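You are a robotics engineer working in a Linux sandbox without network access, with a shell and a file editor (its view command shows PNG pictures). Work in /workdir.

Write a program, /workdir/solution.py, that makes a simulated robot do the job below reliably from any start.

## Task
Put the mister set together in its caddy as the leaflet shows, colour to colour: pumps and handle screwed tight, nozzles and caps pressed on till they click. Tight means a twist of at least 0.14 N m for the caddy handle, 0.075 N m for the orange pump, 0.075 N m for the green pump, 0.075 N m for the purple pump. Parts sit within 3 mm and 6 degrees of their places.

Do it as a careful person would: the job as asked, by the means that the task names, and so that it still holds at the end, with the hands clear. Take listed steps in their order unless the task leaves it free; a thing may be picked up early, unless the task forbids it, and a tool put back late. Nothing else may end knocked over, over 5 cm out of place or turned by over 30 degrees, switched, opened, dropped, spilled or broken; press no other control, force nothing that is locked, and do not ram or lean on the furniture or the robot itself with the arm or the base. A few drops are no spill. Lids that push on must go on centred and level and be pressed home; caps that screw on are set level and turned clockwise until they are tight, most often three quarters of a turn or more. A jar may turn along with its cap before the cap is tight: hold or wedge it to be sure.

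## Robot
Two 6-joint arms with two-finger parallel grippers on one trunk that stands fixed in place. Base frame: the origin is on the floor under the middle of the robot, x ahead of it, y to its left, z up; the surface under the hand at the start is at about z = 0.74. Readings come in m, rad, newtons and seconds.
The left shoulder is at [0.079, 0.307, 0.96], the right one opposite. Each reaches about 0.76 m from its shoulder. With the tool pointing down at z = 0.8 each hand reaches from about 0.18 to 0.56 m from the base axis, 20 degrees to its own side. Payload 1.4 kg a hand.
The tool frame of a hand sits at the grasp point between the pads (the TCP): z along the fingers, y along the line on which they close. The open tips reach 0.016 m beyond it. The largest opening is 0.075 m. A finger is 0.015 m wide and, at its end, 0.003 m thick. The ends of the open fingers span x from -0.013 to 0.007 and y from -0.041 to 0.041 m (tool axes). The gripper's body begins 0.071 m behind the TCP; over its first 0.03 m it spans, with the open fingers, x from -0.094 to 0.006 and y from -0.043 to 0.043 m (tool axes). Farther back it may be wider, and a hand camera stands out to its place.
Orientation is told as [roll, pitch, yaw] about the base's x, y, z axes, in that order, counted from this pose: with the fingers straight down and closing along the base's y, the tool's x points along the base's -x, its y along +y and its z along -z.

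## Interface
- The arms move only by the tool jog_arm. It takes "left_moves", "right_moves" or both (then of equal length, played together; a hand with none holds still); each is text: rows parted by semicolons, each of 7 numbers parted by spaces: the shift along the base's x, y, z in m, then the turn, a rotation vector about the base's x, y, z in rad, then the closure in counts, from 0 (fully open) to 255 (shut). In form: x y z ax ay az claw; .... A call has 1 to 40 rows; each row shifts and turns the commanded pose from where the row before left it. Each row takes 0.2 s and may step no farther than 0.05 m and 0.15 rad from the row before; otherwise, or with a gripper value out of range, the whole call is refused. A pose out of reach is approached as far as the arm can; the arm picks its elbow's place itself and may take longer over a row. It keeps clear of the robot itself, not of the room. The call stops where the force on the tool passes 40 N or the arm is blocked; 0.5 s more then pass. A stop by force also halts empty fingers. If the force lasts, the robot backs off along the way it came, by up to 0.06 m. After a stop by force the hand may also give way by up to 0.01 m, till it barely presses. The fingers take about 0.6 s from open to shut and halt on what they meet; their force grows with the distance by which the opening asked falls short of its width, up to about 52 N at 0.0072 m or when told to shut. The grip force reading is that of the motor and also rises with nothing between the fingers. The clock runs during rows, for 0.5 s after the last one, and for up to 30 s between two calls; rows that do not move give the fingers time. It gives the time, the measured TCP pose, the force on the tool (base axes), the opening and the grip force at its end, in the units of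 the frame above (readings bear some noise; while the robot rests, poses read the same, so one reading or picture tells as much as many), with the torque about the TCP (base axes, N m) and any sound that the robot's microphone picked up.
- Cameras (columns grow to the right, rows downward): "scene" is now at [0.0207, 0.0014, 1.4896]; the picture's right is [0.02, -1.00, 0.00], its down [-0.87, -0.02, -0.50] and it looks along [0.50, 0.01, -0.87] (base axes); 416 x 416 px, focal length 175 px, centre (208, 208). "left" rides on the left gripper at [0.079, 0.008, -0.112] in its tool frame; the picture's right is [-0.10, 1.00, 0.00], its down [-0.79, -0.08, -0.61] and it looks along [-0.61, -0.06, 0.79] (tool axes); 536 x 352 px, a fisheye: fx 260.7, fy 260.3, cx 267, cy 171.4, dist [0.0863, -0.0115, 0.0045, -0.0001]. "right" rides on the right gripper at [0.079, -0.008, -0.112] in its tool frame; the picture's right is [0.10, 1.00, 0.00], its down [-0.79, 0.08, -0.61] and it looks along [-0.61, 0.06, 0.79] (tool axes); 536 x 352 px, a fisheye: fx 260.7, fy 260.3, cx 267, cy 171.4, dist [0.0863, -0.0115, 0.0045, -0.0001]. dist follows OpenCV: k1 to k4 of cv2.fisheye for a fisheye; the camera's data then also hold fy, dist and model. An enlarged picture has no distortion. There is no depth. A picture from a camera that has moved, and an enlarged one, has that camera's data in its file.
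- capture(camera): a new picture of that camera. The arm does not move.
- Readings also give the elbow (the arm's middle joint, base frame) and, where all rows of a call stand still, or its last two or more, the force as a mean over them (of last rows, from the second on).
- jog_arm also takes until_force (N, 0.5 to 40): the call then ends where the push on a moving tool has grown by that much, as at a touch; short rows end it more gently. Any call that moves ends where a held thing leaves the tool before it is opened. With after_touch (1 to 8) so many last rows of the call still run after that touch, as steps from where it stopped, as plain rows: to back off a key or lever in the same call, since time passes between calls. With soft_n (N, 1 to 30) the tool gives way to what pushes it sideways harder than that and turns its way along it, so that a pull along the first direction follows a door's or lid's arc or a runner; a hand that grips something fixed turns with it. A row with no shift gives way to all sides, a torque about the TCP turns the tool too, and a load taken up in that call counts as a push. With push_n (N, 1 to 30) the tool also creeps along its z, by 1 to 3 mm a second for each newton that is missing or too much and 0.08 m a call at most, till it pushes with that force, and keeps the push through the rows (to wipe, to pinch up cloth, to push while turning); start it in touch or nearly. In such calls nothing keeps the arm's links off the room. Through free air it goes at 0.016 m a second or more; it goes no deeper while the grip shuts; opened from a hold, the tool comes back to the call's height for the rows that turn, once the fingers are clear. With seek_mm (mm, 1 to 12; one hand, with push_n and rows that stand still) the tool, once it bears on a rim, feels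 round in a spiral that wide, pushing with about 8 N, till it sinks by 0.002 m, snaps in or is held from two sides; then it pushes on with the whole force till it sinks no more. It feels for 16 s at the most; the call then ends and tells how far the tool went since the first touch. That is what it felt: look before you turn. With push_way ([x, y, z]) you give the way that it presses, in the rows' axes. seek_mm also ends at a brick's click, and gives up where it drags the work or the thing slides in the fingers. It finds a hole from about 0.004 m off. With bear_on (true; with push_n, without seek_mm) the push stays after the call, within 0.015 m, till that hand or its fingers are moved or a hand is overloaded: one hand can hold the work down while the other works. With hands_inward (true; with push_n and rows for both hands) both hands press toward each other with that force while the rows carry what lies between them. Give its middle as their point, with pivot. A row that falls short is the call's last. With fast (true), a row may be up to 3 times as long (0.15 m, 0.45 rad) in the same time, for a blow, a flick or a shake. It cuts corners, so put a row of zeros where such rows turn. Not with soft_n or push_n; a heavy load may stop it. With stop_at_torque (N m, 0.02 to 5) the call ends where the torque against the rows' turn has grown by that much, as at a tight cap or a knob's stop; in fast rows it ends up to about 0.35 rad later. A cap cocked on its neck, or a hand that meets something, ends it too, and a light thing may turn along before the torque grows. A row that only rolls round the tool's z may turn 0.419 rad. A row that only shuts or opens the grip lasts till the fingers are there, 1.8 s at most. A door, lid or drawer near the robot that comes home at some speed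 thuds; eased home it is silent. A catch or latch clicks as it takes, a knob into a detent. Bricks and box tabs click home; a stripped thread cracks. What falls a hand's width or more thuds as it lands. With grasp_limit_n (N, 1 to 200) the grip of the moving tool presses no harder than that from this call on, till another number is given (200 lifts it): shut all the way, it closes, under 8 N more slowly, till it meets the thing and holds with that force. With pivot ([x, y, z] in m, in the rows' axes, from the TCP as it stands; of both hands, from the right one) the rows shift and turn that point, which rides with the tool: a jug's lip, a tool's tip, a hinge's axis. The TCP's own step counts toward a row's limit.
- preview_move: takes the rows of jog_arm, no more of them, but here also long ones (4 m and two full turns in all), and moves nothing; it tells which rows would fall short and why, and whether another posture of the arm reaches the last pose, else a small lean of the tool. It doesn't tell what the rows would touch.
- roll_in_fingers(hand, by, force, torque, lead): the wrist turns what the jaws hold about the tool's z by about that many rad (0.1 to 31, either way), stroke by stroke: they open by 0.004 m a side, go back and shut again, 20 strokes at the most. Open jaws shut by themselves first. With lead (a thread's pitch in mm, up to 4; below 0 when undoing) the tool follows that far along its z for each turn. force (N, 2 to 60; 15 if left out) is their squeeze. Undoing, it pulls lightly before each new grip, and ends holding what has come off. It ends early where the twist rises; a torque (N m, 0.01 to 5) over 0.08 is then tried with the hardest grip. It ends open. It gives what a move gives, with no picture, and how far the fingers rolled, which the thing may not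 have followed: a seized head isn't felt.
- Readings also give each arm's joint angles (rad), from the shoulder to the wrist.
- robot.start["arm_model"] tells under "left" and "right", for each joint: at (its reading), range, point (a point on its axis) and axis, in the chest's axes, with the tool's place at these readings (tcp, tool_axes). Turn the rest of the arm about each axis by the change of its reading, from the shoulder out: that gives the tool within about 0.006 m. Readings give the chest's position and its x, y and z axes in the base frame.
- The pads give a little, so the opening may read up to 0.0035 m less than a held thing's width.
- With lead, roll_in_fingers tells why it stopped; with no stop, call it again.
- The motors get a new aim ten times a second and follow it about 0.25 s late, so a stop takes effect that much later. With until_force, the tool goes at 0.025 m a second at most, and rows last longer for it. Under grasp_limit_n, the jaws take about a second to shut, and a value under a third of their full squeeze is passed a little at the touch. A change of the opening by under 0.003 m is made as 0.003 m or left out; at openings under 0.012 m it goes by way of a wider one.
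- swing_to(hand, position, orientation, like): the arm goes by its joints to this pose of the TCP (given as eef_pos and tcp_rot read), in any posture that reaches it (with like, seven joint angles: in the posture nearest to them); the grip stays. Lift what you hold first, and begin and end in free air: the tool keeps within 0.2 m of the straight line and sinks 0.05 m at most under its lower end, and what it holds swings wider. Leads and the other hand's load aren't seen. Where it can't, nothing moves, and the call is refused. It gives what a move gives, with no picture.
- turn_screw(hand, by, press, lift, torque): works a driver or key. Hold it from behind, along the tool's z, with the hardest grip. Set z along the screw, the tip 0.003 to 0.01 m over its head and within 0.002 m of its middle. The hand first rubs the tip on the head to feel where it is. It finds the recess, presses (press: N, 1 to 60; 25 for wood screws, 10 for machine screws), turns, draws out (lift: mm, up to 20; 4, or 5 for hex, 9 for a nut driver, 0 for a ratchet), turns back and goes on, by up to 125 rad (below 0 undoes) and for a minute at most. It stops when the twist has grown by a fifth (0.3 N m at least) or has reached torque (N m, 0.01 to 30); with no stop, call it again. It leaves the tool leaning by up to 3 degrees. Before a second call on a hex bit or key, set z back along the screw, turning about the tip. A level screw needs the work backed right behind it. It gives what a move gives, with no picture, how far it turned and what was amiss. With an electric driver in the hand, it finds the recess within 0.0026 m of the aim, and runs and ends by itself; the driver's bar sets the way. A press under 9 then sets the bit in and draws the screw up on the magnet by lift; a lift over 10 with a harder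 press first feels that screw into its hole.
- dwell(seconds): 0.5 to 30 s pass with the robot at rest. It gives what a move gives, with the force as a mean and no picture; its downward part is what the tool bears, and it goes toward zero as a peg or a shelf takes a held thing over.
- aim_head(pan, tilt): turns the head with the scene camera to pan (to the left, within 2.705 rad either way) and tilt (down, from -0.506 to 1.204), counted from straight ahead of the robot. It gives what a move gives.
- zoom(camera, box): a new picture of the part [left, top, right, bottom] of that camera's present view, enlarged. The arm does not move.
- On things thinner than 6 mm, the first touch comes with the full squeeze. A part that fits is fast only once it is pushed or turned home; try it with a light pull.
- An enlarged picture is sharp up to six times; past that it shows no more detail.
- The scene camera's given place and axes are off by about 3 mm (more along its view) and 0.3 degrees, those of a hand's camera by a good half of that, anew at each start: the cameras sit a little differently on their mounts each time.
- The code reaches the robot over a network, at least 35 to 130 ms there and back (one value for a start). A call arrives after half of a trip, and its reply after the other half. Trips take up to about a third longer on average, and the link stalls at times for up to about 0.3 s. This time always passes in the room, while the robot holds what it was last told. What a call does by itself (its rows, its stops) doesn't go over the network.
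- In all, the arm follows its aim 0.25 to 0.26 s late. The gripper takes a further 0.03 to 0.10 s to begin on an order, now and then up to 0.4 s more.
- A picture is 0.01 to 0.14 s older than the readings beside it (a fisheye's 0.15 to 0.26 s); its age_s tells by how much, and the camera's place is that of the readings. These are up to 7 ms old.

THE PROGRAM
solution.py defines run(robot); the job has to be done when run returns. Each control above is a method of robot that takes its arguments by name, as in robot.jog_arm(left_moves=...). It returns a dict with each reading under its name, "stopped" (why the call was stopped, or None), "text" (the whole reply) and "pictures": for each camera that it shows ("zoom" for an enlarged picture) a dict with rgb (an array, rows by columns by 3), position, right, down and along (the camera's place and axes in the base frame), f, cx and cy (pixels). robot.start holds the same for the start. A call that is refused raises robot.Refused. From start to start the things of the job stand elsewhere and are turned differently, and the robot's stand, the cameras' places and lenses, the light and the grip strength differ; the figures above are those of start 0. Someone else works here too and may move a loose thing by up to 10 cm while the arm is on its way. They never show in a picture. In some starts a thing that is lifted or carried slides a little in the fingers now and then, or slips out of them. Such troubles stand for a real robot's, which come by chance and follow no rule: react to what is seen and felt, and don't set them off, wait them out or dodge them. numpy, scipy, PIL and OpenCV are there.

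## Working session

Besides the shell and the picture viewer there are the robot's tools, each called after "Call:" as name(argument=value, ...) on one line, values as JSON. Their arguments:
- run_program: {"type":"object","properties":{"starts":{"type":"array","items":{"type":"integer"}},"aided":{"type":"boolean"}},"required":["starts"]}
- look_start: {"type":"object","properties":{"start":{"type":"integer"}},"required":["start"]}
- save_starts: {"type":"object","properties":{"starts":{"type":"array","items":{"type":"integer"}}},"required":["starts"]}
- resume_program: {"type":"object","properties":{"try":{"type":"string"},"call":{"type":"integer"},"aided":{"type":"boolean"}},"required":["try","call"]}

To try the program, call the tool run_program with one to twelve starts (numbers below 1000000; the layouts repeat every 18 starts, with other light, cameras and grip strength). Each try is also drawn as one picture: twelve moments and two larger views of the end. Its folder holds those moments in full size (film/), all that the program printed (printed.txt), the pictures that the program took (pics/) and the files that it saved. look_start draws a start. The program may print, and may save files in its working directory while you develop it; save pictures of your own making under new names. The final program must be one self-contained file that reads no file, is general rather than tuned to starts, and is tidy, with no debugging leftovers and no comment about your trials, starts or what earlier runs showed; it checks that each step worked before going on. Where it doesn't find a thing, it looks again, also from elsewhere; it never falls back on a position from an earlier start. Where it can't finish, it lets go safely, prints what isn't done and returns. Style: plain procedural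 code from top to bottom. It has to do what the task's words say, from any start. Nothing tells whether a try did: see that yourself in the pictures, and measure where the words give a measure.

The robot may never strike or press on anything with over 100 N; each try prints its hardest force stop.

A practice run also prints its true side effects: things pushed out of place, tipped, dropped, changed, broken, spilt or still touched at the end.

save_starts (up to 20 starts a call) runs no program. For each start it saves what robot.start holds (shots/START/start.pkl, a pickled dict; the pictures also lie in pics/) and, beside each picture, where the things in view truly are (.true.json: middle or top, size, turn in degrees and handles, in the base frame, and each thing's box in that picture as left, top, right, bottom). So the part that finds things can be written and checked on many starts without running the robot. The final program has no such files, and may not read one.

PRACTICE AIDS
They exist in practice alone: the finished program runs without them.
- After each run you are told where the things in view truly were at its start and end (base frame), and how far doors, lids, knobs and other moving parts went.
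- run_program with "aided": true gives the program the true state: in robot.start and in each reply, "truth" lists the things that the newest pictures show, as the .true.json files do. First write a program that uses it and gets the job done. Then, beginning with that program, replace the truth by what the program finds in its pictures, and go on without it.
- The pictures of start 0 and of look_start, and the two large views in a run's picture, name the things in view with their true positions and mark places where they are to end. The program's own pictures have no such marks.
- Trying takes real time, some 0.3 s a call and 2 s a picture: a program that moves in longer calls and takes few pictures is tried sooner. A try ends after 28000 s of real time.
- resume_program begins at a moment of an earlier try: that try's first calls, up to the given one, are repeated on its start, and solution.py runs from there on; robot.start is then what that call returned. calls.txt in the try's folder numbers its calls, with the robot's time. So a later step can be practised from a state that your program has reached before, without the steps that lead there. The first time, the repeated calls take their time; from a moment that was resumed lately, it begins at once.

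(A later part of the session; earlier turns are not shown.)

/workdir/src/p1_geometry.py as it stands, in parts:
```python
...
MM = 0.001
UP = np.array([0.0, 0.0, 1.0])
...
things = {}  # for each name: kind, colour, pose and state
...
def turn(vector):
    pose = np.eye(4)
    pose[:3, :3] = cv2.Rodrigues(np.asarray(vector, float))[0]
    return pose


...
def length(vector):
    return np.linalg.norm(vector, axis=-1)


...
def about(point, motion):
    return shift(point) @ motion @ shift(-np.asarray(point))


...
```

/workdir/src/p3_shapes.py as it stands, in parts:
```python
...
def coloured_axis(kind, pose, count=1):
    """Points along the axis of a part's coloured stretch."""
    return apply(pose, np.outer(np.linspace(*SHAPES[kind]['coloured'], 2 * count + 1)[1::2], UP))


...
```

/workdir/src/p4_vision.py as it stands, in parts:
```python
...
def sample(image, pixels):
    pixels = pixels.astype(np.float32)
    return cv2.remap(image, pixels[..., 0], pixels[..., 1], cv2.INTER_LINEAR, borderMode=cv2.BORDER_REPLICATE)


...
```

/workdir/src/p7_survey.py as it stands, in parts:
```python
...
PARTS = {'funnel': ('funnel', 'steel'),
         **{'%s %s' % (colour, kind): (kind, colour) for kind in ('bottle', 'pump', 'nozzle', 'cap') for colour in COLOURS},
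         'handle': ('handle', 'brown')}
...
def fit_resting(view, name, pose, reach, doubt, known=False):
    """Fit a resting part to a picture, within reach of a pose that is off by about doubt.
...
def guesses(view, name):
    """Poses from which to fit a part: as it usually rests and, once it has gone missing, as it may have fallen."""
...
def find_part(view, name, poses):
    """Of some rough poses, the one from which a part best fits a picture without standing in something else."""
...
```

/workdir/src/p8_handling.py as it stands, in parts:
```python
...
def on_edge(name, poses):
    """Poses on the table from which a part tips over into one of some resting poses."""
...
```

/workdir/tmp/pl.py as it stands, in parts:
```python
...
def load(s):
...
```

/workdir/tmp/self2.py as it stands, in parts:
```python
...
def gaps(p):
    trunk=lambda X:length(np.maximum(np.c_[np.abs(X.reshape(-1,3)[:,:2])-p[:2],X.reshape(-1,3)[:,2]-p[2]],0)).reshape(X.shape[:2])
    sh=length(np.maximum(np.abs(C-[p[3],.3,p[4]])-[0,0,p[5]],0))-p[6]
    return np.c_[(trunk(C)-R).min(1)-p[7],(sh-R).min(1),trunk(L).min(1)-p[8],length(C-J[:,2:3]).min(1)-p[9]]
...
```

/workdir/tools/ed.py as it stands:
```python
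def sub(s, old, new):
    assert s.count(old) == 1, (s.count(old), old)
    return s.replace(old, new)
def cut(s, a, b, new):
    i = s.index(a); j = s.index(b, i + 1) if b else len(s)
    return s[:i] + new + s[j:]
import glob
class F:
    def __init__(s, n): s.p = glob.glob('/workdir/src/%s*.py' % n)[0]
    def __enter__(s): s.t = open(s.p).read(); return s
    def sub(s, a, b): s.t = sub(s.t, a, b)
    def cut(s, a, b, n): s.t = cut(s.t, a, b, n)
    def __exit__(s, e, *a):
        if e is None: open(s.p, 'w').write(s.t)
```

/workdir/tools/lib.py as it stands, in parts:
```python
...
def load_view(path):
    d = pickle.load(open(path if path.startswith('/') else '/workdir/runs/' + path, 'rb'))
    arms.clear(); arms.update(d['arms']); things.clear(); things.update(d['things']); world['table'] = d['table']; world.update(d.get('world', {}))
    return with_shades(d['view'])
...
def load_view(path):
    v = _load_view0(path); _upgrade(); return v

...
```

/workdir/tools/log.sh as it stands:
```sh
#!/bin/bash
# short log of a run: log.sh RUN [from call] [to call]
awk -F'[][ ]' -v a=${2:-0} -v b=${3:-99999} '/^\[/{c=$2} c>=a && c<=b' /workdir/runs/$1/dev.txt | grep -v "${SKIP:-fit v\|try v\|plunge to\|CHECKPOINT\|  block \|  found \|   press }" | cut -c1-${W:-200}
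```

```bash
cd /workdir && SKIP=zzzz W=230 bash tools/log.sh 052_start176 0 86 | grep -v "fit v\|try v" | head -60;  SKIP=zzzz W=230 bash tools/log.sh 052_start176 197 290 | grep -v "plunge" | head -120
```

```text
[10 8s]   block caddy 1.00
[10 8s]   block rack 0.91
[10 8s]   block leaflet 0.94
[10 8s]   found funnel 0.96 [ 491.07 -303.4   792.97] [-0.  0.  1.]
[10 8s]   found orange bottle 0.95 [505.01 192.84 739.93] [0. 0. 1.]
[10 8s]   found green bottle 0.98 [604.04 226.67 739.94] [0. 0. 1.]
[10 8s]   found purple bottle 0.98 [451.12 291.82 739.92] [0. 0. 1.]
[10 8s]   found handle 0.96 [531.42 280.39 739.85] [-0.  0.  1.]
[10 8s]   found orange pump 0.98 [ 343.   -304.56  754.16] [-0.07 -1.   -0.  ]
[10 8s]   found green pump 0.95 [ 409.52 -258.94  752.93] [-0.32  0.95  0.02]
[10 8s]   found purple pump 1.00 [ 511.72 -210.37  753.95] [ 0.55  0.84 -0.01]
[10 8s]   found orange cap 1.00 [294.35 182.24 739.91] [-0.  0.  1.]
[10 8s]   found green cap 0.97 [341.93  90.06 739.93] [-0.  0.  1.]
[10 8s]   found purple cap 1.00 [551.33 338.66 739.91] [-0.  0.  1.]
[10 8s]   found orange nozzle 0.96 [ 605.38 -403.83  740.01] [0. 0. 1.]
[10 8s]   found green nozzle 1.00 [285.57 -40.99 740.01] [-0.  0.  1.]
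[10 8s]   found purple nozzle 1.00 [ 400.32 -440.39  739.99] [-0. -0.  1.]
[86 148s]   block caddy 1.00
[86 148s]   block rack 0.98
[86 148s]   block leaflet 0.91
[86 148s] CHECKPOINT ready call 86
[86 148s]   fence green nozzle now 0 later 0
[86 148s]   fence orange cap now 0 later 0
[86 148s]   fence green cap now 0 later 0
[86 148s] CHECKPOINT funnel_86 call 86
[86 148s]  plan funnel right lean -30 span 36 roll 0.00 open 56 grasp 0.8 total 2.1
[197 317s]   fit v41 l caddy 1.00 n155 [-0.6 -0.1  0.2] [-0.   0.   0.1]
[197 317s]   fit v41 l bottle 0.85 n87 [ 0.2 -0.1 -0.6] [-0.  0.  0.]
[197 317s]   fit v41 l bottle 0.44 n126 [-0.  -0.   2.6] [-0.4 -0.6  0. ]
[197 317s]   inspect orange bottle off [ 0.16 -0.13 -0.6 ] tilt 0.1 share 0.85
[197 317s] DONE orange bottle (array([-44., -33.,  31.]), 0, [0.47, 0.062, 0.76], -8.0) cpu 33
[206 323s]   fit v42 s caddy 1.00 n120 [-0.1 -0.   0. ] [-0.  0. -0.]
[206 323s]   block caddy 1.00
[206 323s]   fit v42 s rack 0.99 n130 [-0.  0.  0.] [ 0.  0. -0.]
[206 323s]   block rack 0.99
[206 323s]   fit v42 s leaflet 0.91 n124 [-0. -0.  0.] [-0.  0. -0.]
[206 323s]   block leaflet 0.91
[206 323s]   fit v42 s pump 0.96 n57 [-0.5  0.  -0.1] [-0.   0.6  0.4]
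[206 323s]   fit v42 s pump 0.91 n56 [0.3 0.1 0.3] [ 0.  -0.7  0.3]
[206 323s]   fit v42 s pump 0.54 n36 [-5.6  3.8 -0.2] [  0.   -0.2 -10.4]
[206 323s]   fit v42 s nozzle 1.00 n28 [ 0.1 -0.1 -0. ] [ 0.  0. -0.]
[206 323s]   fit v42 s nozzle 1.00 n27 [-0.  -0.1  0. ] [-0. -0. -0.]
[206 323s]   fit v42 s nozzle 1.00 n28 [-0.1 -0.   0. ] [ 0. -0. -0.]
[206 323s]   fit v42 s cap 1.00 n29 [ 0.  -0.1 -0.1] [0. 0. 0.]
[206 323s]   fit v42 s cap 1.00 n29 [ 0.1 -0.1 -0.1] [-0.  0.  0.]
[206 323s]   fit v42 s cap 1.00 n29 [-0.2 -0.2 -0.1] [-0.  0.  0.]
[206 323s]   fit v42 s handle 0.96 n54 [-0.2 -0.2 -0.2] [-0.  0. -0.]
[206 323s]    try v42 purple pump 0.84
[206 323s]   found purple pump 0.84 [ 514.68 -208.79  754.68] [ 0.53  0.85 -0.  ]
[206 323s] CHECKPOINT purple_pump_206 call 206
[210 335s]    try v43 purple pump 0.68
[210 335s]   found purple pump 0.68 [ 515.31 -210.54  753.86] [0.53 0.85 0.  ]
[210 335s]  plan purple pump right lean -100 span 27 roll 0.00 open 47 grasp 5.5 total 21.1
[215 346s]    reach miss [-0.03  1.48  1.3 ]
[216 347s]    reach miss [0.97 1.13 1.35]
[220 353s]   fit v45 r pump 0.73 n212 [-0.5 -0.2 -0.8] [-0.   0.2 -0.3]
[220 353s]   fit v45 r pump 0.73 n211 [-1.  -0.2 -0.1] [-0.   0.1 -0.3]
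[220 353s]   fit v45 r pump 0.73 n209 [-0.6 -0.2  9.4] [-0.   0.3 -0.3]
[220 353s]   fit v45 r pump 0.73 n211 [-1.1 -0.2 -0. ] [ 0.   4.1 -0.3]
[220 353s]   fit v45 r pump 0.73 n211 [-0.3 -0.2  9.9] [-0.   4.1 -0.3]
[220 353s]   fit v45 r pump 0.74 n210 [-1.  -0.2 -0.1] [-0.  -3.8 -0.3]
[220 353s]   fit v45 r pump 0.72 n208 [-0.8 -0.1  8.7] [-0.  -3.6 -0.3]
[220 353s]   fit v45 r pump 0.73 n211 [-1.1 -0.2  0. ] [ 0.   8.  -0.3]
[220 353s]   fit v45 r pump 0.75 n212 [-0.1 -0.2 10.4] [-0.   7.9 -0.1]
[220 353s]   fit v45 r pump 0.73 n210 [-0.9 -0.2 -0.2] [-0.  -7.7 -0.3]
[220 353s]   fit v45 r pump 0.76 n207 [-1.2 -0.   8.2] [ 0.  -7.8  0.1]
[220 353s]   fit v45 r pump 0.72 n211 [-1.2 -0.2  0.1] [ 0.  14.2 -0.3]
[220 353s]   fit v45 r pump 0.51 n197 [ 2.4 -0.1  5.9] [ 0.2  7.1 -1.1]
[220 353s]   fit v45 r pump 0.73 n209 [-0.9 -0.2 -0.3] [ -0.  -13.9  -0.3]
[220 353s]   fit v45 r pump 0.71 n206 [-1.3 -0.   6.9] [ -0.  -13.6  -0.3]
[220 353s]   fit v45 r pump 0.53 n195 [ 1.3  0.2 -4.5] [ 0.4 15.5 -1.2]
[220 353s]   fit v45 r pump 0.47 n188 [ 0.5 -0.1  6.4] [ 0.8  6.5 -1.9]
[220 353s]   fit v45 r pump 0.53 n238 [-0.4 -0.  -2. ] [ 0.5 -7.4  1.2]
[220 353s]   fit v45 r pump 0.37 n244 [-0.3 -0.3  6.7] [-0.7 -2.5 -1.5]
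[220 353s]   fit v45 r pump 0.34 n152 [-1.6  0.2  0.4] [ 2.1 -1.2 -2. ]
[220 353s]   fit v45 r pump 0.30 n137 [-1.3  0.1  4. ] [  2.2 -14.9  -1.6]
[220 353s]   fit v45 r pump 0.61 n243 [-0.9 -0.6 -4.3] [-1.2  0.3 -1.1]
[220 353s]   fit v45 r pump 0.55 n242 [-0.7 -0.3  5.7] [ 0.1 -2.1  0.1]
[220 353s]   fit v45 r pump 0.37 n140 [-1.1  0.5 -2.6] [ 1.7  6.6 -0.8]
[220 353s]   fit v45 r pump 0.35 n140 [-0.1  0.2  7.4] [ 1.8  6.6 -0.8]
[220 353s]   fit v45 r pump 0.39 n188 [-0.9 -0.  -8.4] [-0.3 10.5 -0.1]
[220 353s]   fit v45 r pump 0.52 n197 [1.6 0.1 1.6] [-0.   4.7 -0. ]
[220 353s]  put: cost 15.5 [ 340.46 -289.5   754.67] [-0.11  0.99  0.  ]
[223 362s]   fit v46 r pump 0.81 n209 [-0.2  0.   0.3] [0.  0.5 0.1]
[230 373s]   fit v47 r pump 0.85 n161 [-0.7  1.1  0.1] [-0.   0.6  0.1]
[230 373s]  plan purple pump right lean -60 span 27 roll 0.00 open 47 grasp 1.1 total 5.5
[234 379s]   fit v48 r pump 0.41 n145 [-0.2  1.   0.3] [-0.  -0.8  0.3]
[234 379s]    try v48 purple pump 0.49
[234 379s]  plan purple pump right lean -60 span 27 roll 0.00 open 47 grasp 1.2 total 5.6
[238 391s]   fit v49 r pump 0.32 n143 [-1.8 -0.4 -0. ] [-0.  -0.1  0.6]
[238 391s]    try v49 purple pump 0.63
[238 391s]  plan purple pump right lean -60 span 27 roll 0.00 open 47 grasp 1.1 total 5.5
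[242 403s]   fit v50 r pump 0.41 n144 [-1.7 -0.4  0.1] [-0.  -0.3  0.4]
[242 403s]    try v50 purple pump 0.42
[242 403s] TROUBLE the purple pump is not where it was ['attempt', 'put_in', 'put_in', 'pick', 'grasp', 'hover_at', 'refit_resting']
[254 415s]   fit v51 s caddy 1.00 n121 [-0.  0.  0.] [0. 0. 0.]
[254 415s]   block caddy 1.00
[254 415s]   fit v51 s rack 0.99 n131 [-0.  -0.1  0. ] [0. 0. 0.]
[254 415s]   block rack 0.99
[254 415s]   fit v51 s leaflet 0.91 n124 [ 0.  0. -0.] [ 0.  0. -0.]
[254 415s]   block leaflet 0.91
[254 415s]   fit v51 s pump 0.86 n57 [-0.2 -0.1  0.3] [0.  0.2 3.7]
[254 415s]   fit v51 s pump 0.90 n57 [0.4 0.1 0.2] [ 0.  -1.9  0.6]
[254 415s]   fit v51 s nozzle 1.00 n28 [ 0.1 -0.1 -0. ] [-0.  0. -0.]
[254 415s]   fit v51 s nozzle 1.00 n27 [-0.  -0.1  0. ] [-0. -0.  0.]
[254 415s]   fit v51 s nozzle 1.00 n28 [-0.1 -0.   0. ] [ 0. -0.  0.]
[254 415s]   fit v51 s cap 1.00 n29 [ 0.  -0.1 -0.1] [0. 0. 0.]
[254 415s]   fit v51 s cap 1.00 n29 [ 0.  -0.1 -0.1] [-0.  0.  0.]
[254 415s]   fit v51 s cap 1.00 n29 [-0.1 -0.2 -0.1] [-0.  0.  0.]
[254 415s]   fit v51 s handle 0.94 n54 [-0.1 -0.2 -0.1] [0. 0. 0.]
[254 415s]    try v51 purple pump 0.89
[254 415s]   found purple pump 0.89 [ 336.62 -287.96  752.3 ] [-0.09  1.    0.04]
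[254 415s] CHECKPOINT green_pump_254 call 254
[258 426s]    try v52 green pump 0.55
[258 426s] TROUBLE the green pump is not where it seemed to be ['attempt', 'put_in', 'put_in', 'pick', 'grasp', 'hover_at', 'look_closely']
[270 435s]   fit v53 s caddy 1.00 n120 [-0. -0.  0.] [ 0.  0. -0.]
[270 435s]   block caddy 1.00
[270 435s]   fit v53 s rack 1.00 n131 [0.  0.1 0. ] [ 0.  0. -0.]
[270 435s]   block rack 1.00
[270 435s]   fit v53 s leaflet 0.91 n124 [ 0. -0.  0.] [0. 0. 0.]
[270 435s]   block leaflet 0.91
[270 435s]   fit v53 s pump 0.95 n57 [-0.5  0.  -0.1] [0.  0.5 0.4]
[270 435s]   fit v53 s pump 0.88 n55 [ 0.2 -0.3  0.2] [-0.  -1.7  3.1]
[270 435s]   fit v53 s nozzle 1.00 n28 [ 0.1 -0.2 -0. ] [-0. -0. -0.]
[270 435s]   fit v53 s nozzle 1.00 n27 [-0.  -0.1  0. ] [-0. -0.  0.]
[270 435s]   fit v53 s nozzle 1.00 n28 [-0.1 -0.   0. ] [-0. -0. -0.]
[270 435s]   fit v53 s cap 1.00 n29 [ 0.  -0.  -0.1] [0. 0. 0.]
[270 435s]   fit v53 s cap 1.00 n29 [ 0.1 -0.1 -0.1] [ 0.  0. -0.]
[270 435s]   fit v53 s cap 1.00 n29 [-0.1 -0.2 -0.1] [-0.  0.  0.]
[270 435s]   fit v53 s handle 0.96 n54 [-0.1 -0.2 -0.1] [0. 0. 0.]
[270 435s]    try v53 green pump 0.97
[270 435s]   found green pump 0.97 [ 412.78 -256.43  751.15] [-0.34  0.94  0.07]
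[270 435s] CHECKPOINT orange_pump_270 call 270
[274 445s]    try v54 orange pump 0.47
[274 445s] TROUBLE the orange pump is not where it seemed to be ['attempt', 'put_in', 'put_in', 'pick', 'grasp', 'hover_at', 'look_closely']
[286 454s]   fit v55 s caddy 1.00 n121 [0. 0. 0.] [0. 0. 0.]
[286 454s]   block caddy 1.00
[286 454s]   fit v55 s rack 1.00 n131 [-0.  -0.1  0. ] [0. 0. 0.]
[286 454s]   block rack 1.00
[286 454s]   fit v55 s leaflet 0.91 n124 [-0.  0.  0.] [ 0. -0. -0.]
[286 454s]   block leaflet 0.91
[286 454s]   fit v55 s pump 0.95 n58 [0.1 0.1 0.2] [-0.  -1.5  0.6]
[286 454s]   fit v55 s pump 0.91 n55 [ 0.2 -0.4  0.2] [ 0.  -1.6  2.9]
[286 454s]   fit v55 s nozzle 1.00 n28 [ 0.1 -0.1 -0. ] [-0.  0. -0.]
[286 454s]   fit v55 s nozzle 1.00 n27 [-0.  -0.1  0. ] [-0. -0. -0.]
[286 454s]   fit v55 s nozzle 1.00 n28 [-0.1 -0.   0. ] [-0.  0. -0.]
```

```bash
cd /workdir && cat tools/lib.py src/devhook.py tools/mont.py; ls runs/052_start176/v | sed -n 80,115p
```

```text
"""offline access to the program's functions:  from lib import *"""
import glob, pickle, sys, json
exec(compile(''.join(open(f).read() for f in sorted(glob.glob('/workdir/src/p[0-9]*.py'))), 'prog', 'exec'))
np.set_printoptions(linewidth=200, suppress=True, precision=2)
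def load_view(path):
    d = pickle.load(open(path if path.startswith('/') else '/workdir/runs/' + path, 'rb'))
    arms.clear(); arms.update(d['arms']); things.clear(); things.update(d['things']); world['table'] = d['table']; world.update(d.get('world', {}))
    return with_shades(d['view'])
def say(*a): VERB and print(*a)
VERB=[]
def load_cp(path):
    d = pickle.load(open('/workdir/runs/' + path, 'rb'))
    for store, key in ((world, 'world'), (arms, 'arms'), (things, 'things')): store.clear(); store.update(d[key])
    return d
def top_view(title='', S=700, extra=()):
    im = np.full((int(.75*S), int(1.0*S), 3), 255, np.uint8)
    px = lambda p: np.c_[(.5 - p[:, 1]) * S, (.9 - p[:, 0]) * S].astype(np.int32)
    col = dict(orange=(0,120,255), green=(0,160,0), purple=(160,0,140), steel=(120,120,120), brown=(20,50,90))
    for n, t in things.items():
        if t['boxes'] is not None:
            for m, h in t['boxes']: cv2.polylines(im, [cv2.convexHull(px(apply(t['pose'], m + CORNERS * h)))], True, (0, 0, 255) if 'clutter' in n else (60, 120, 160), 1)
        else:
            pr = SHAPES[t['kind']]['profile']
            for (z0, r0), (z1, r1) in zip(pr, pr[1:]):
                cv2.fillConvexPoly(im, cv2.convexHull(px(apply(t['pose'], np.vstack([ring(UP*z0, r0, 1)[0], ring(UP*z1, r1, 1)[0]])))), col[t['colour']])
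    for h in HANDS:
        c = px(arms[h]['point'][:1])[0]
        for r in (.46, .6, .7): cv2.circle(im, tuple(int(v) for v in c), int(r * S), (200, 200, 200), 1)
    cv2.putText(im, title, (5, 18), 0, .6, (0, 0, 0), 1)
    return im
_load_cp0 = load_cp
def _upgrade():
    for arm in arms.values():
        upper, fore = np.diff(arm['square'][1][1:4], axis=0)
        arm['straight'] = SQUARE[2] - angle_between(upper * [1, 0, 1], fore * [1, 0, 1])
def load_cp(path):
    d = _load_cp0(path); _upgrade(); return d
_load_view0 = load_view
def load_view(path):
    v = _load_view0(path); _upgrade(); return v

_with_shades0 = with_shades
def with_shades(view):
    world.setdefault('whites', {}); world.setdefault('fallen', set()); world.setdefault('top', np.float32([[.2,-.6],[.9,-.6],[.9,.7],[.2,.7]]))
    return _with_shades0(view)
_load_cp1 = load_cp
def load_cp(path):
    d = _load_cp1(path); world.setdefault('whites', {}); world.setdefault('fallen', set()); world.setdefault('top', np.float32([[.2,-.6],[.9,-.6],[.9,.7],[.2,.7]])); return d
_upgrade0 = _upgrade
def _upgrade():
    _upgrade0()
    for arm in arms.values(): arm.setdefault('barred', []); arm.setdefault('goal', np.eye(4))
_upgrade1 = _upgrade
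def _upgrade():
    _upgrade1(); world.setdefault('searched', {n: [] for n in PARTS})

# ================= dev hooks (never in the final file)
import pickle as _pickle, time as _time, os as _os, traceback as _tb
np.set_printoptions(linewidth=200, suppress=True, precision=2)
_DEV = dict(calls=0, views=0, fits=0, log=open('dev.txt', 'w', buffering=1), reuse=None)
def say(*a):
    print('[%d %.0fs]' % (_DEV['calls'], world.get('reading', {}).get('t', 0)), *a, file=_DEV['log'])
class _Counting:
    def __init__(s, robot): s.r = robot; s.start = robot.start; s.Refused = robot.Refused
    def __getattr__(s, name):
        def call(**k):
            _DEV['calls'] += 1
            r = getattr(s.r, name)(**k)
            extra = [l for l in r.get('text', '').split('\n') if l and not l.startswith(('left_', 'right_', 'chest', 'head', 't:', 'taken', 'truth', 'stops so far')) and 'joints allow' not in l and 'times; it has' not in l]
            if extra: say('  ROBOT', name, extra)
            if 'truth' in r: _DEV.setdefault('truth', {}).update({t['name']: t for t in r['truth']})
            return r
        return call
_look0, _fit0, _overview0, _find_part0, _find_block0 = look, fit, overview, find_part, find_block
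def _keep(view):
    _DEV['views'] += 1; view['n'] = _DEV['views']
    _os.makedirs('v', exist_ok=True)
    _pickle.dump(dict(view={k: v for k, v in view.items() if k not in ('shades', 'smooth', 'blurred', 'tints', 'draw')}, arms=arms, things=things, table=world['table'], truth=_DEV.get('truth', {}),
                      world={k: v for k, v in world.items() if k not in ('robot', 'lens', 'reading', 'sightings', 'ways', 'trouble')}), open('v/%03d.pkl' % view['n'], 'wb'))
    cv2.imwrite('v/%03d.jpg' % view['n'], view['rgb'][..., ::-1])
    return view
def look(camera, point, radius): return _keep(_look0(camera, point, radius))
def overview(): return _keep(_overview0())
def _draw(view, pieces, pose, share, others):
    im = view.setdefault('draw', np.clip(view['rgb'][..., ::-1] * 1.15, 0, 255).astype(np.uint8))
    P, T = visible_lines(view, pieces, pose, others)
    if len(P):
        for u in project(view, apply(pose, P)): cv2.circle(im, (int(round(u[0])), int(round(u[1]))), 1, (0, 255, 255) if share > .6 else (0, 0, 255), -1)
    cv2.imwrite('v/%03d.jpg' % view['n'], im)
    return len(P)
def fit(view, pieces, pose, frame, spread, reach, others=(), *more):
    out = _fit0(view, pieces, pose, frame, spread, reach, others, *more)
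    if not _DEV.get('quiet'):
        n = _draw(view, pieces, out[0], out[1], others)
        d = six_of(inverse(frame) @ out[0] @ inverse(pose) @ frame)
        say('  fit v%d' % view['n'], view['camera'][0], '+'.join(p[0] for p in pieces), '%.2f n%d' % (out[1], n), (d[:3] * 1000).round(1), np.degrees(d[3:]).round(1))
    return out
def find_part(view, name, poses):
    _DEV['quiet'] = True; out = _find_part0(view, name, poses); _DEV['quiet'] = False
    if out[0] > .55: _draw(view, [(PARTS[name][0], np.eye(4))], out[1], out[0], others_than(name))
    if out[0] > .3: say('   try v%d' % view['n'], name, '%.2f' % out[0])
    return out
def find_block(view, kind, spots, yaws):
    _DEV['quiet'] = True; out = _find_block0(view, kind, spots, yaws); _DEV['quiet'] = False
    return out
def checkpoint(name):
    _pickle.dump(dict(world={k: v for k, v in world.items() if k not in ('robot', 'trouble')}, arms=arms, things=things, calls=_DEV['calls'], views=_DEV['views'], truth=_DEV.get('truth', {})), open('cp_%s.pkl' % name, 'wb'))
    say('CHECKPOINT', name, 'call', _DEV['calls'])
def restore(robot, path):
    d = _pickle.load(open('/workdir/runs/' + path, 'rb'))
    for store, key in ((world, 'world'), (arms, 'arms'), (things, 'things')): store.clear(); store.update(d[key])
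    world['robot'] = robot; _DEV['calls'] = d['calls']; _DEV['views'] = d['views']; _DEV['truth'] = d['truth']
def run(robot):
    t0 = _time.process_time()
    try:
        experiment(_Counting(robot))
    except Exception:
        say(_tb.format_exc()); print(_tb.format_exc()[-600:])
    say('END cpu %.0f' % (_time.process_time() - t0))
    checkpoint('end')
def twist_of(reading, hand, axis):
    lever = np.array(reading[hand + '_eef_pos']) - axis
    return (np.array(reading[hand + '_moment']) + np.cross(lever, reading[hand + '_ft_force']))[2]
import sys, cv2, numpy as np
def mont(files, out, cols=3, size=None, labels=True):
    ims=[cv2.imread(f) if isinstance(f,str) else f for f in files]
    if size:
        ims=[cv2.resize(i,(size,int(i.shape[0]*size/i.shape[1])),interpolation=cv2.INTER_CUBIC if size>i.shape[1] else cv2.INTER_AREA) for i in ims]
    h=max(i.shape[0] for i in ims); w=max(i.shape[1] for i in ims)
    rows=(len(ims)+cols-1)//cols
    M=np.zeros((rows*h,cols*w,3),np.uint8)
    for k,i in enumerate(ims):
        M[k//cols*h:k//cols*h+i.shape[0],k%cols*w:k%cols*w+i.shape[1]]=i
        if labels and isinstance(files[k],str):
            cv2.putText(M,files[k].split('/')[-1][:-4],(k%cols*w+2,k//cols*h+12),0,0.4,(0,255,255),1)
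    cv2.imwrite(out,M)
if __name__=='__main__':
    mont(sys.argv[4:],sys.argv[1],int(sys.argv[2]),int(sys.argv[3]) or None)
040.pkl
041.jpg
041.pkl
042.jpg
042.pkl
043.jpg
043.pkl
044.jpg
044.pkl
045.jpg
045.pkl
046.jpg
046.pkl
047.jpg
047.pkl
048.jpg
048.pkl
049.jpg
049.pkl
050.jpg
050.pkl
051.jpg
051.pkl
052.jpg
052.pkl
053.jpg
053.pkl
054.jpg
054.pkl
055.jpg
055.pkl
056.jpg
056.pkl
057.jpg
057.pkl
058.jpg
```

```bash
cd /workdir && cat src/p4_vision.py
```

```text
# ---------------------------------------------------------------- pictures and fitting shapes to them

SIGHT_STEPS = np.r_[np.arange(1.2, 30, 1.2), np.arange(30, 180, 3.0), np.arange(180, 400, 10.0)] * MM


def camera_pose(picture):
    pose = shift(picture['position'])
    pose[:3, :3] = Rotation.from_matrix(np.array([picture['right'], picture['down'], picture['along']]).T).as_matrix()
    return pose


def camera_now(camera):
    if camera == 'scene':
        return world['scene fix'] @ camera_pose(world['lens']['scene'])
    return tool_now(camera) @ arms[camera]['mount'] @ nudge(arms[camera]['errors'][18:24])


def project(view, points):
    local = apply(view['to camera'], points)
    return local[..., :2] / np.maximum(local[..., 2:], 1e-3) * view['f'] + view['centre']


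def rays(view, pixels):
    pixels = (np.asarray(pixels, float) - view['centre']) / view['f']
    return np.concatenate([pixels, np.ones_like(pixels[..., :1])], -1) @ view['to camera'][:3, :3]


def on_level(view, pixels, height):
    """Where the rays through pixels meet a level plane."""
    ray = rays(view, pixels)
    return view['eye'] + ray * ((height - view['eye'][2]) / np.minimum(ray[..., 2:], -1e-3))


def in_picture(view, pixels, border=3):
    return (pixels > border).all(-1) & (pixels < np.array(view['rgb'].shape[1::-1]) - 1 - border).all(-1)


def with_shades(view):
    """Add a smoothed picture, its logarithmic hue and brightness, whose steps count alike in light and shade, and its white.

    The brightest quarter is taken for the white of the table, unless it is unlike that of the camera's first picture.
    """
    view['smooth'] = cv2.GaussianBlur(view['rgb'].astype(np.float32), (0, 0), 0.9)
    shades = np.log(view['smooth'] + 12)
    grey = shades.mean(2, keepdims=True)
    view['shades'], view['blurred'] = np.dstack([2.5 * (shades - grey), grey]), {}
    some = view['smooth'][::4, ::4].reshape(-1, 3)
    white = np.log(np.median(some[some.sum(1) >= np.percentile(some.sum(1), 75)], axis=0) + 4)
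    first = world['whites'].setdefault(view['camera'], white)
    view['white'] = white if np.ptp(white - first) < 0.05 and np.mean(white - first) > -0.25 else first
    return view


def look(camera, point, radius):
    """An enlarged picture of the ball of this radius round a point."""
    lens = world['lens'][camera]
    local = apply(inverse(camera_now(camera)), point)
    off_axis = angle_between(local, UP)
    if camera == 'scene':
        bend, half = np.tan(min(off_axis, 1.2)), radius / max(local[2], 0.1) * lens['f']
    else:
        bend = off_axis * (1 + sum(k * off_axis ** (2 * i + 2) for i, k in enumerate(lens['dist'])))
        half = np.arctan(radius / length(local)) * lens['f']
    size = np.array(lens['rgb'].shape[1::-1])
    half = np.clip(half, 30, size[1] / 2)
    middle = np.clip(unit(local[:2]) * bend * lens['f'] + [lens['cx'], lens['cy']], half, size - half)
    box = [int(v) for v in np.r_[middle - half, middle + half]]
    picture = world['robot'].zoom(camera=camera, box=box)['pictures']['zoom']
    pose = camera_now(camera)
    return with_shades({'camera': camera, 'rgb': picture['rgb'], 'f': picture['f'], 'eye': pose[:3, 3],
                        'centre': np.array([picture['cx'], picture['cy']]) - 0.5, 'to camera': inverse(pose)})


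def hidden(view, points, solids, margin):
    """Which points lie behind one of the solids or behind the camera's own fingers."""
    ways = unit(view['eye'] - points)
    out = np.zeros(len(points), bool)
    for solid in solids:
        near = ~out & (length(np.cross(middle_of(solid) - points, ways)) < solid['extent'] + margin)
        if near.any():
            out[near] = (distance_to(solid, points[near, None] + ways[near, None] * SIGHT_STEPS[:, None]) < margin).any(1)
    if view['camera'] != 'scene':
        to_tool = inverse(tool_now(view['camera']))
        out |= behind_fingers(apply(to_tool, view['eye']), apply(to_tool, points), arms[view['camera']]['width'])
    return out


def visible_lines(view, pieces, pose, others):
    """The lines that a rigid group of pieces (kind, pose in the group) shows at a pose, in the group's frame."""
    own = [new_thing(kind, pose @ inner) for kind, inner in pieces]
    spacing = min(6 * length(pose[:3, 3] - view['eye']) / view['f'], own[0]['extent'] / 4)
    points, tangents = [], []
    for kind, inner in pieces:
        local, tangent = outline(kind, apply(inverse(pose @ inner), view['eye']), spacing)
        points.append(apply(inner, local))
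        tangents.append(tangent @ inner[:3, :3].T)
    points, tangents = np.vstack(points), np.vstack(tangents)
    placed = apply(pose, points)
    keep = in_picture(view, project(view, placed))
    keep[keep] = ~hidden(view, placed[keep], own, -0.15 * MM)
    keep[keep] = ~hidden(view, placed[keep], others, max(1.0 * MM, spacing / 3))
    return points[keep], tangents[keep]


def pixels_and_normals(view, pose, points, tangents):
    pixels = project(view, apply(pose, points))
    along = unit(project(view, apply(pose, points + 1e-4 * tangents)) - pixels)
    return pixels, np.c_[along[:, 1], -along[:, 0]]


def sample(image, pixels):
    pixels = pixels.astype(np.float32)
    return cv2.remap(image, pixels[..., 0], pixels[..., 1], cv2.INTER_LINEAR, borderMode=cv2.BORDER_REPLICATE)


def find_edges(view, pixels, normals, reach):
    """For each pixel, how far along its normal the clearest edge lies, and whether there is one."""
    offsets = np.arange(-reach - 1.5, reach + 1.6, 0.5)
    colours = sample(view['smooth'], pixels[:, None] + offsets[:, None] * normals[:, None])
    steps = (colours[:, 4:] - colours[:, :-4]) / (colours.mean(1, keepdims=True) + 12)
    grey = steps.mean(2, keepdims=True)
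    change = np.hypot(2.5 * length(steps - grey), grey[..., 0])
    before, middle, after, offsets = change[:, :-2], change[:, 1:-1], change[:, 2:], offsets[3:-3]
    peaks = middle * (middle >= before) * (middle >= after)
    pick = np.arange(len(pixels)), np.argmax(peaks * np.exp(-0.5 * (offsets / reach) ** 2), 1)
    bend = np.minimum(before[pick] - 2 * middle[pick] + after[pick], -1e-9)
    return offsets[pick[1]] + 0.25 * np.clip((before[pick] - after[pick]) / bend, -1, 1), peaks[pick] > 0.05


def best_slide(view, pixels, normals, reach):
    """The shift in the picture, within reach, that lays lines on the most edges."""
    step = max(1, round(reach / 12))
    if step not in view['blurred']:
        view['blurred'][step] = cv2.GaussianBlur(view['shades'], (0, 0), step)
    shades = view['blurred'][step]
    slides = np.array([s for s in itertools.product(np.arange(-reach, reach + step, step), repeat=2) if np.hypot(*s) <= reach])
    thin = max(1, len(pixels) // 80)
    spots, across = pixels[::thin] + slides[:, None], normals[::thin] * 1.5 * step
    change = length(sample(shades, spots + across) - sample(shades, spots - across))
    score = np.tanh(change / 0.3).mean(1) * (1 - 0.15 * (length(slides) / reach) ** 2)
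    return slides[np.argmax(score)]


def fit(view, pieces, pose, frame, spread, reach, others=(), blur=0.25 * MM):
    """Fit a group of pieces to a picture's edges, starting within reach of a pose.

    The group may shift along and turn about the axes of frame, by about spread. It may also seem larger or smaller
    than it is, by about blur. Gives the pose, the share of its lines that lie on edges, and the covariance of the six
    changes.
    """
    spread = np.asarray(spread, float)
    to_frame = inverse(frame) @ pose
    points, tangents = visible_lines(view, pieces, pose, others)
    if len(points) < 15:
        return pose, 0.0, np.diag(spread ** 2)
    scale = view['f'] / length(pose[:3, 3] - view['eye'])
    slide = best_slide(view, *pixels_and_normals(view, pose, points, tangents), max(3.0, reach * scale))
    change = np.zeros(7)
    for search in (None, 12, 9, 7, 5, 4, 3, 2.5, 2.5):
        now = frame @ nudge(change[:6] * spread) @ to_frame
        if search in (12, 7, 3):
            points, tangents = visible_lines(view, pieces, now, others)
            if len(points) < 15:
                return pose, 0.0, np.diag(spread ** 2)
        pixels, normals = pixels_and_normals(view, now, points, tangents)
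        swell = ((pixels - pixels.mean(0)) * normals).sum(1)
        swell *= blur * scale * (pieces[0][0] in SHAPES) / (np.sqrt(np.mean(swell ** 2)) + 1)
        pixels = pixels + change[6] * swell[:, None] * normals
        found, good = (normals @ slide, np.ones(len(points), bool)) if search is None else find_edges(view, pixels, normals, search)
        edges = pixels + found[:, None] * normals
        for _ in range(3):
            trials = [frame @ nudge((change[:6] + 1e-3 * e) * spread) @ to_frame for e in np.vstack([np.zeros(6), np.eye(6)])]
            gaps = np.array([((project(view, apply(trial, points)) - edges) * normals).sum(1) + change[6] * swell for trial in trials])
            slope = np.c_[(gaps[1:] - gaps[0]).T / 1e-3, swell * (abs(change[6]) < 2.5)]
            weight = good / (1 + (gaps[0] / (0.35 * (search or 100))) ** 2) * min(1.0, 60 / len(points))
            information = slope.T @ (slope * weight[:, None]) + np.eye(7)
            change = change - np.linalg.solve(information, slope.T @ (weight * gaps[0]) + change * ([1] * 6 + [abs(change[6]) < 2.5]))
            change[6] = np.clip(change[6], -2.5, 2.5)
    share = float(np.mean(good & (np.abs(gaps[0]) < 1.5)))
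    return frame @ nudge(change[:6] * spread) @ to_frame, share, inverse(information)[:6, :6] * np.outer(spread, spread)


def fit_widely(view, pieces, pose, frame, spread, reach, others=(), starts=14):
    """Fit from starts that are scattered about a pose, till one fit is plainly right."""
    best = fit(view, pieces, pose, frame, spread, reach, others)
    for six in np.random.default_rng(0).uniform(-1.2, 1.2, (starts - 1, 6)) * spread:
        if best[1] > 0.87:
            break
        other = fit(view, pieces, frame @ nudge(six) @ inverse(frame) @ pose, frame, spread, reach, others)
        best = other if other[1] > best[1] + 0.06 else best
    return best
```

```bash
cd /workdir && python3 tools/mont.py tmp/m.png 3 500 runs/052_start176/v/{043,048,049,050,052,054}.jpg
```

```text
(no output)
```

View /workdir/tmp/m.png

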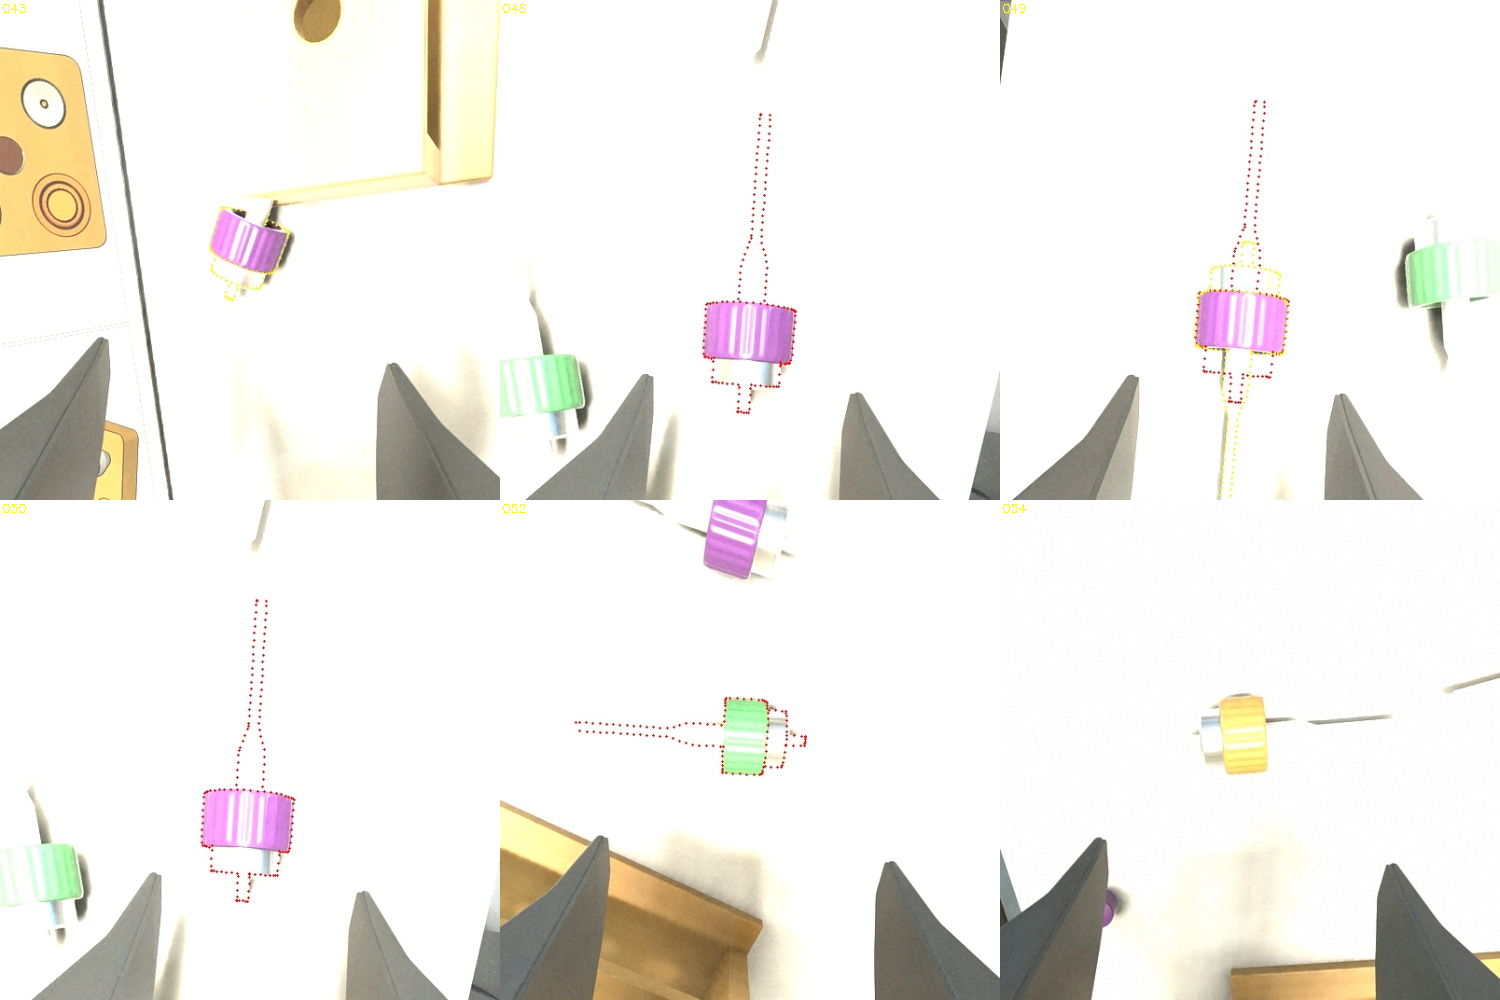

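```bash
cd /workdir && cat > tmp/w1.py <<'E'
import sys; sys.path.insert(0,'tools')
from lib import *
rows=[]
for f in sorted(glob.glob('/workdir/runs/0[45]*/cp_ready.pkl')):
    d=pickle.load(open(f,'rb')); w=d['world'].get('whites')
    if w: rows.append((f.split('/')[-2], {k:(np.exp(v)-4).round().astype(int).tolist() for k,v in w.items()}))
for cam in ('scene','left','right'):
    r=sorted([(np.mean(w[cam]),n,w[cam]) for n,w in rows if cam in w])
    print(cam,len(r)); print('  low',[(n,w) for _,n,w in r[:4]]); print('  high',[(n,w) for _,n,w in r[-10:]])
E
OMP_NUM_THREADS=1 python3 tmp/w1.py; grep -n "fit(\|fit_widely(" src/p5* src/p9*; cat src/p3_shapes.py | sed -n 1,75p
```

```text
scene 48
  low [('052_start173', [142, 131, 118]), ('051_start157', [150, 137, 125]), ('049_start129', [140, 140, 135]), ('052_start179', [148, 143, 127])]
  high [('046_start106', [184, 171, 150]), ('052_start171', [166, 174, 167]), ('049_start126', [179, 174, 161]), ('051_start160', [180, 177, 170]), ('051_start162', [193, 180, 165]), ('050_start146', [178, 184, 180]), ('050_start150', [204, 188, 166]), ('050_start145', [205, 186, 179]), ('052_start177', [207, 198, 178]), ('049_start141', [243, 223, 194])]
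left 48
  low [('051_start158', [116, 120, 122]), ('046_start107', [134, 128, 117]), ('049_start129', [137, 130, 122]), ('051_start156', [147, 136, 122])]
  high [('052_start178', [173, 168, 157]), ('051_start162', [171, 171, 163]), ('049_start141', [179, 171, 156]), ('046_start119', [185, 172, 157]), ('046_start106', [194, 183, 161]), ('052_start169', [185, 186, 181]), ('050_start146', [192, 187, 177]), ('050_start145', [200, 190, 182]), ('052_start176', [203, 194, 177]), ('050_start150', [219, 198, 177])]
right 48
  low [('050_start148', [138, 123, 114]), ('052_start172', [134, 128, 119]), ('052_start169', [132, 129, 123]), ('052_start179', [142, 130, 115])]
  high [('050_start151', [183, 166, 149]), ('050_start154', [183, 172, 152]), ('051_start157', [183, 170, 157]), ('052_start178', [191, 177, 161]), ('052_start177', [201, 186, 164]), ('049_start135', [188, 185, 184]), ('050_start145', [209, 190, 180]), ('050_start150', [216, 204, 187]), ('051_start162', [231, 221, 204]), ('052_start176', [255, 255, 255])]
src/p5_calibration.py:64:    def misfit(x):
src/p5_calibration.py:85:    return fit_widely(view, [('caddy', np.eye(4))], pose, pose @ shift(UP * CADDY_TOP), [0.02] * 3 + [0.06] * 3, reach,
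src/p9_assembly.py:40:    pose, share, _ = fit(view, [('caddy', np.eye(4))], before, before @ shift(UP * CADDY_TOP),
src/p9_assembly.py:58:    pose, share, _ = fit(view, pieces, socket, socket, [1.5 * MM, 1.5 * MM, 1 * MM, 0.008, 0.008, 0], reach, others_than(*stack))
src/p9_assembly.py:151:    pose, share, _ = max((fit(view, [(thing['kind'], np.eye(4))], start, start, [0.5 * MM, 0.5 * MM, 2 * MM, 0.02, 0.02, 0],
src/p9_assembly.py:172:    pose, share, _ = fit(view, pieces, place, place, [5 * MM] * 3 + [0.03] * 3, 11 * MM, others_than(*seat), 0)
# ---------------------------------------------------------------- shapes

# Round parts, in mm: the profile as (height, radius), the rims that show as lines, the heights of the coloured
# stretch, and the tilts (degrees) at which the part can rest on the table, the usual one first.
SHAPES = {
    'bottle': dict(profile=[(0, 16.3), (1.7, 17.8), (63.5, 17.8), (68.4, 16.2), (72, 12), (72, 8.6), (81, 8.6), (83.7, 7.6)],
                   rims=[(83.7, 6.5)], coloured=(2, 68), tilts=(0, 90)),
    'cap': dict(profile=[(0, 13.45), (25.35, 13.45), (27.85, 12.55)], rims=[(0, 10.5)], coloured=(0, 28), tilts=(0, 90, 180)),
    'nozzle': dict(profile=[(0, 6.93), (12.85, 6.93), (13.45, 6.75)], rims=[], coloured=(0, 14), tilts=(0, 90, 180)),
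    'pump': dict(profile=[(1, 1.5), (35.6, 1.5), (42.8, 3.9), (56, 3.9), (56, 13.45), (69.4, 13.45), (71, 13),
                          (71, 10.2), (78.4, 10.2), (78.4, 1.75), (86.9, 1.75)], rims=[], coloured=(56, 71), tilts=(90,)),
    'funnel': dict(profile=[(0, 3), (2, 4), (10.3, 4), (30.9, 18), (41, 18)], rims=[(41, 17)], coloured=(20, 41), tilts=(64, 180, 0)),
    'handle': dict(profile=[(0, 3), (2.3, 3), (2.3, 13), (3.3, 13), (10.2, 8.55), (15.3, 8.55), (15.3, 3.95), (119.2, 3.95),
                            (119.2, 8.6), (124.8, 14), (141.6, 14), (143.8, 12.8)], rims=[], coloured=(122.5, 143.5),
                   tilts=(0, 89.5, 180)),
}
for _shape in SHAPES.values():
    _shape.update(profile=np.array(_shape['profile']) * MM, rims=np.array(_shape['rims']).reshape(-1, 2) * MM,
                  coloured=np.array(_shape['coloured']) * MM, tilts=np.radians(_shape['tilts']))
    _shape['height'], _shape['radius'] = _shape['profile'].max(0)
# The radius of the opening in the foot of those parts whose outline does not tell one end from the other.
MOUTHS = {'nozzle': 2.9 * MM, 'cap': 10.5 * MM}

# Other things are sets of boxes, each with its middle and its half size.
BLOCKS = {kind: np.array(boxes).reshape(-1, 2, 3) * MM for kind, boxes in {
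    'caddy': [(0, 0, 13, 76, 76, 13), (0, 0, 33, 3, 3, 7.5)],
    'rack': [(0, 0, 4, 40, 115, 4), (0, 0, 66, 23, 115, 4), (0, -109.5, 35, 23, 5.5, 27), (0, 109.5, 35, 23, 5.5, 27)],
    'leaflet': [(40, 0, 152, 40, 210, 152)]}.items()}
CADDY_HALF, CADDY_TOP = 76 * MM, 26 * MM
SOCKETS = {'orange': (39 * MM, 39 * MM), 'green': (39 * MM, -39 * MM), 'purple': (-39 * MM, -39 * MM)}
FUNNEL_HOLE = (-39 * MM, 39 * MM)
RING_RADIUS, RING_TOP, HOLE_RADIUS = 25.4 * MM, CADDY_TOP + 0.6 * MM, 4.9 * MM
DISC_RADIUS, DISC_TOP = 14 * MM, CADDY_TOP + 2.4 * MM
RACK_PLATE, RACK_TOP, RACK_HOLES, FUNNEL_IN_RACK = 8 * MM, 70 * MM, np.array([-78, -26, 26, 78]) * MM, 53 * MM
LEAFLET_LEAN = 0.5
LEAFLET_COLUMNS, LEAFLET_ROWS = np.array([-201, -67, 67, 201]) * MM, np.array([0, 96, 185, 273]) * MM
CORNERS = np.array(list(itertools.product((-1, 1), repeat=3)))

FINGER_TIP = 16 * MM
# A finger's section at heights above the grasp point: its back and front along the tool's x, and its thickness.
FINGER = np.array([(-16, -12, 4, 3), (0, -26, 5, 5), (12, -38, 5, 7), (48, -85, 6, 20), (66, -90, 6, 26)]) * MM


def new_thing(kind, pose, colour=None, boxes=None):
    """A loose thing, with the middle and the radius of a ball that holds it."""
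    boxes = BLOCKS.get(kind, boxes)
    if boxes is None:
        middle, extent = UP * SHAPES[kind]['height'] / 2, np.hypot(SHAPES[kind]['height'] / 2, SHAPES[kind]['radius'])
    else:
        low, high = (boxes[:, 0] - boxes[:, 1]).min(0), (boxes[:, 0] + boxes[:, 1]).max(0)
        middle, extent = (low + high) / 2, length(high - low) / 2
    return dict(kind=kind, pose=pose, colour=colour, boxes=boxes, middle=middle, extent=extent, state='loose')


def middle_of(thing):
    return apply(thing['pose'], thing['middle'])


def coloured_axis(kind, pose, count=1):
    """Points along the axis of a part's coloured stretch."""
    return apply(pose, np.outer(np.linspace(*SHAPES[kind]['coloured'], 2 * count + 1)[1::2], UP))


def others_than(*names):
    return [thing for name, thing in things.items() if name not in names]


def distance_to(thing, points):
    """Roughly the distance from points to a thing; below zero inside it."""
    local = apply(inverse(thing['pose']), points)
    if thing['boxes'] is not None:
        out = np.abs(local[..., None, :] - thing['boxes'][:, 0]) - thing['boxes'][:, 1]
        return (length(np.maximum(out, 0)) + np.minimum(out.max(-1), 0)).min(-1)
    profile = SHAPES[thing['kind']]['profile']
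    z, r = local[..., 2], length(local[..., :2])
```

```bash
cd /workdir && python3 - <<'E'
import sys; sys.path.insert(0,'tools')
from ed import F
with F('p4') as f:
    f.sub("""    share = float(np.mean(good & (np.abs(gaps[0]) < 1.5)))
""","""    on_edge = good & (np.abs(gaps[0]) < 1.5)
    washed_out = (length(points[:, :2]) < PALE.get(pieces[0][0], 0)) & (sample(view['smooth'], pixels[None])[0].mean(1) > 240)
    share = float(on_edge.sum() / np.where(washed_out & ~on_edge, 0.15, 1).sum())
""")
with F('p3') as f:
    f.sub("""# The radius of the opening in""","""# The radius within which a part is white, so that it is lost against the table in an overexposed picture.
PALE = {'pump': 11 * MM}
# The radius of the opening in""")
E
cat > tmp/h5.py <<'E'
import sys; sys.path.insert(0,'tools')
from lib import *
from mont import mont
ims=[]
for n,name in ((43,'purple pump'),(48,'purple pump'),(49,'purple pump'),(50,'purple pump'),(52,'green pump'),(54,'orange pump')):
    v=load_view('052_start176/v/%03d.pkl'%n)
    th=things.pop(name)
    p=th['pose']; rev=about(coloured_axis('pump',p)[0],turn(UP*np.pi))@p
    a=fit_resting(v,name,p,8*MM,8*MM); b=fit_resting(v,name,rev,8*MM,8*MM)
    s,pose=find_part(v,name,[p]+guesses(v,name))
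    print(n,name,'prior %.2f rev %.2f find %.2f'%(a[0],b[0],s),p[:3,2],pose[:3,2],pose[:3,3]*1000)
    for o in [k for k in PARTS if k.endswith('pump') and k!=name]+[k for k in PARTS if k.startswith(name.split()[0]) and k.endswith(('cap','nozzle'))]:
        t=things.pop(o,None)
        print('    ',o,'%.2f'%find_part(v,o,guesses(v,o))[0]); 
        if t: things[o]=t
E
OMP_NUM_THREADS=1 python3 tmp/h5.py
```

```text
43 purple pump prior 0.86 rev 0.69 find 0.84 [ 0.53  0.85 -0.  ] [0.53 0.85 0.  ] [ 515.31 -210.54  753.86]
     orange pump 0.56
     green pump 0.00
     purple nozzle 0.61
     purple cap 0.39
48 purple pump prior 0.77 rev 0.83 find 0.84 [-0.11  0.99 -0.01] [ 0.1  -0.99  0.  ] [ 323.08 -165.47  754.5 ]
     orange pump 0.00
     green pump 0.58
     purple nozzle 0.39
     purple cap 0.59
49 purple pump prior 0.71 rev 0.89 find 0.89 [ 0.1  -0.99  0.  ] [-0.11  0.99 -0.02] [ 335.93 -289.92  755.74]
     orange pump 0.00
     green pump 0.47
     purple nozzle 0.56
     purple cap 0.56
50 purple pump prior 0.78 rev 0.77 find 0.79 [-0.11  0.99 -0.02] [-0.12  0.99 -0.01] [ 336.99 -291.58  755.45]
     orange pump 0.00
     green pump 0.55
     purple nozzle 0.57
     purple cap 0.32
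52 green pump prior 0.83 rev 0.76 find 0.87 [-0.33  0.95  0.02] [-0.31  0.95 -0.03] [ 409.33 -260.79  757.04]
     orange pump 0.34
     purple pump 0.75
     green nozzle 0.64
     green cap 0.67
54 orange pump prior 0.65 rev 0.50 find 0.67 [-0.07 -1.   -0.  ] [-0.06 -1.    0.03] [ 342.38 -305.1   753.82]
     green pump 0.00
     purple pump 0.00
     orange nozzle 0.79
     orange cap 0.40
```

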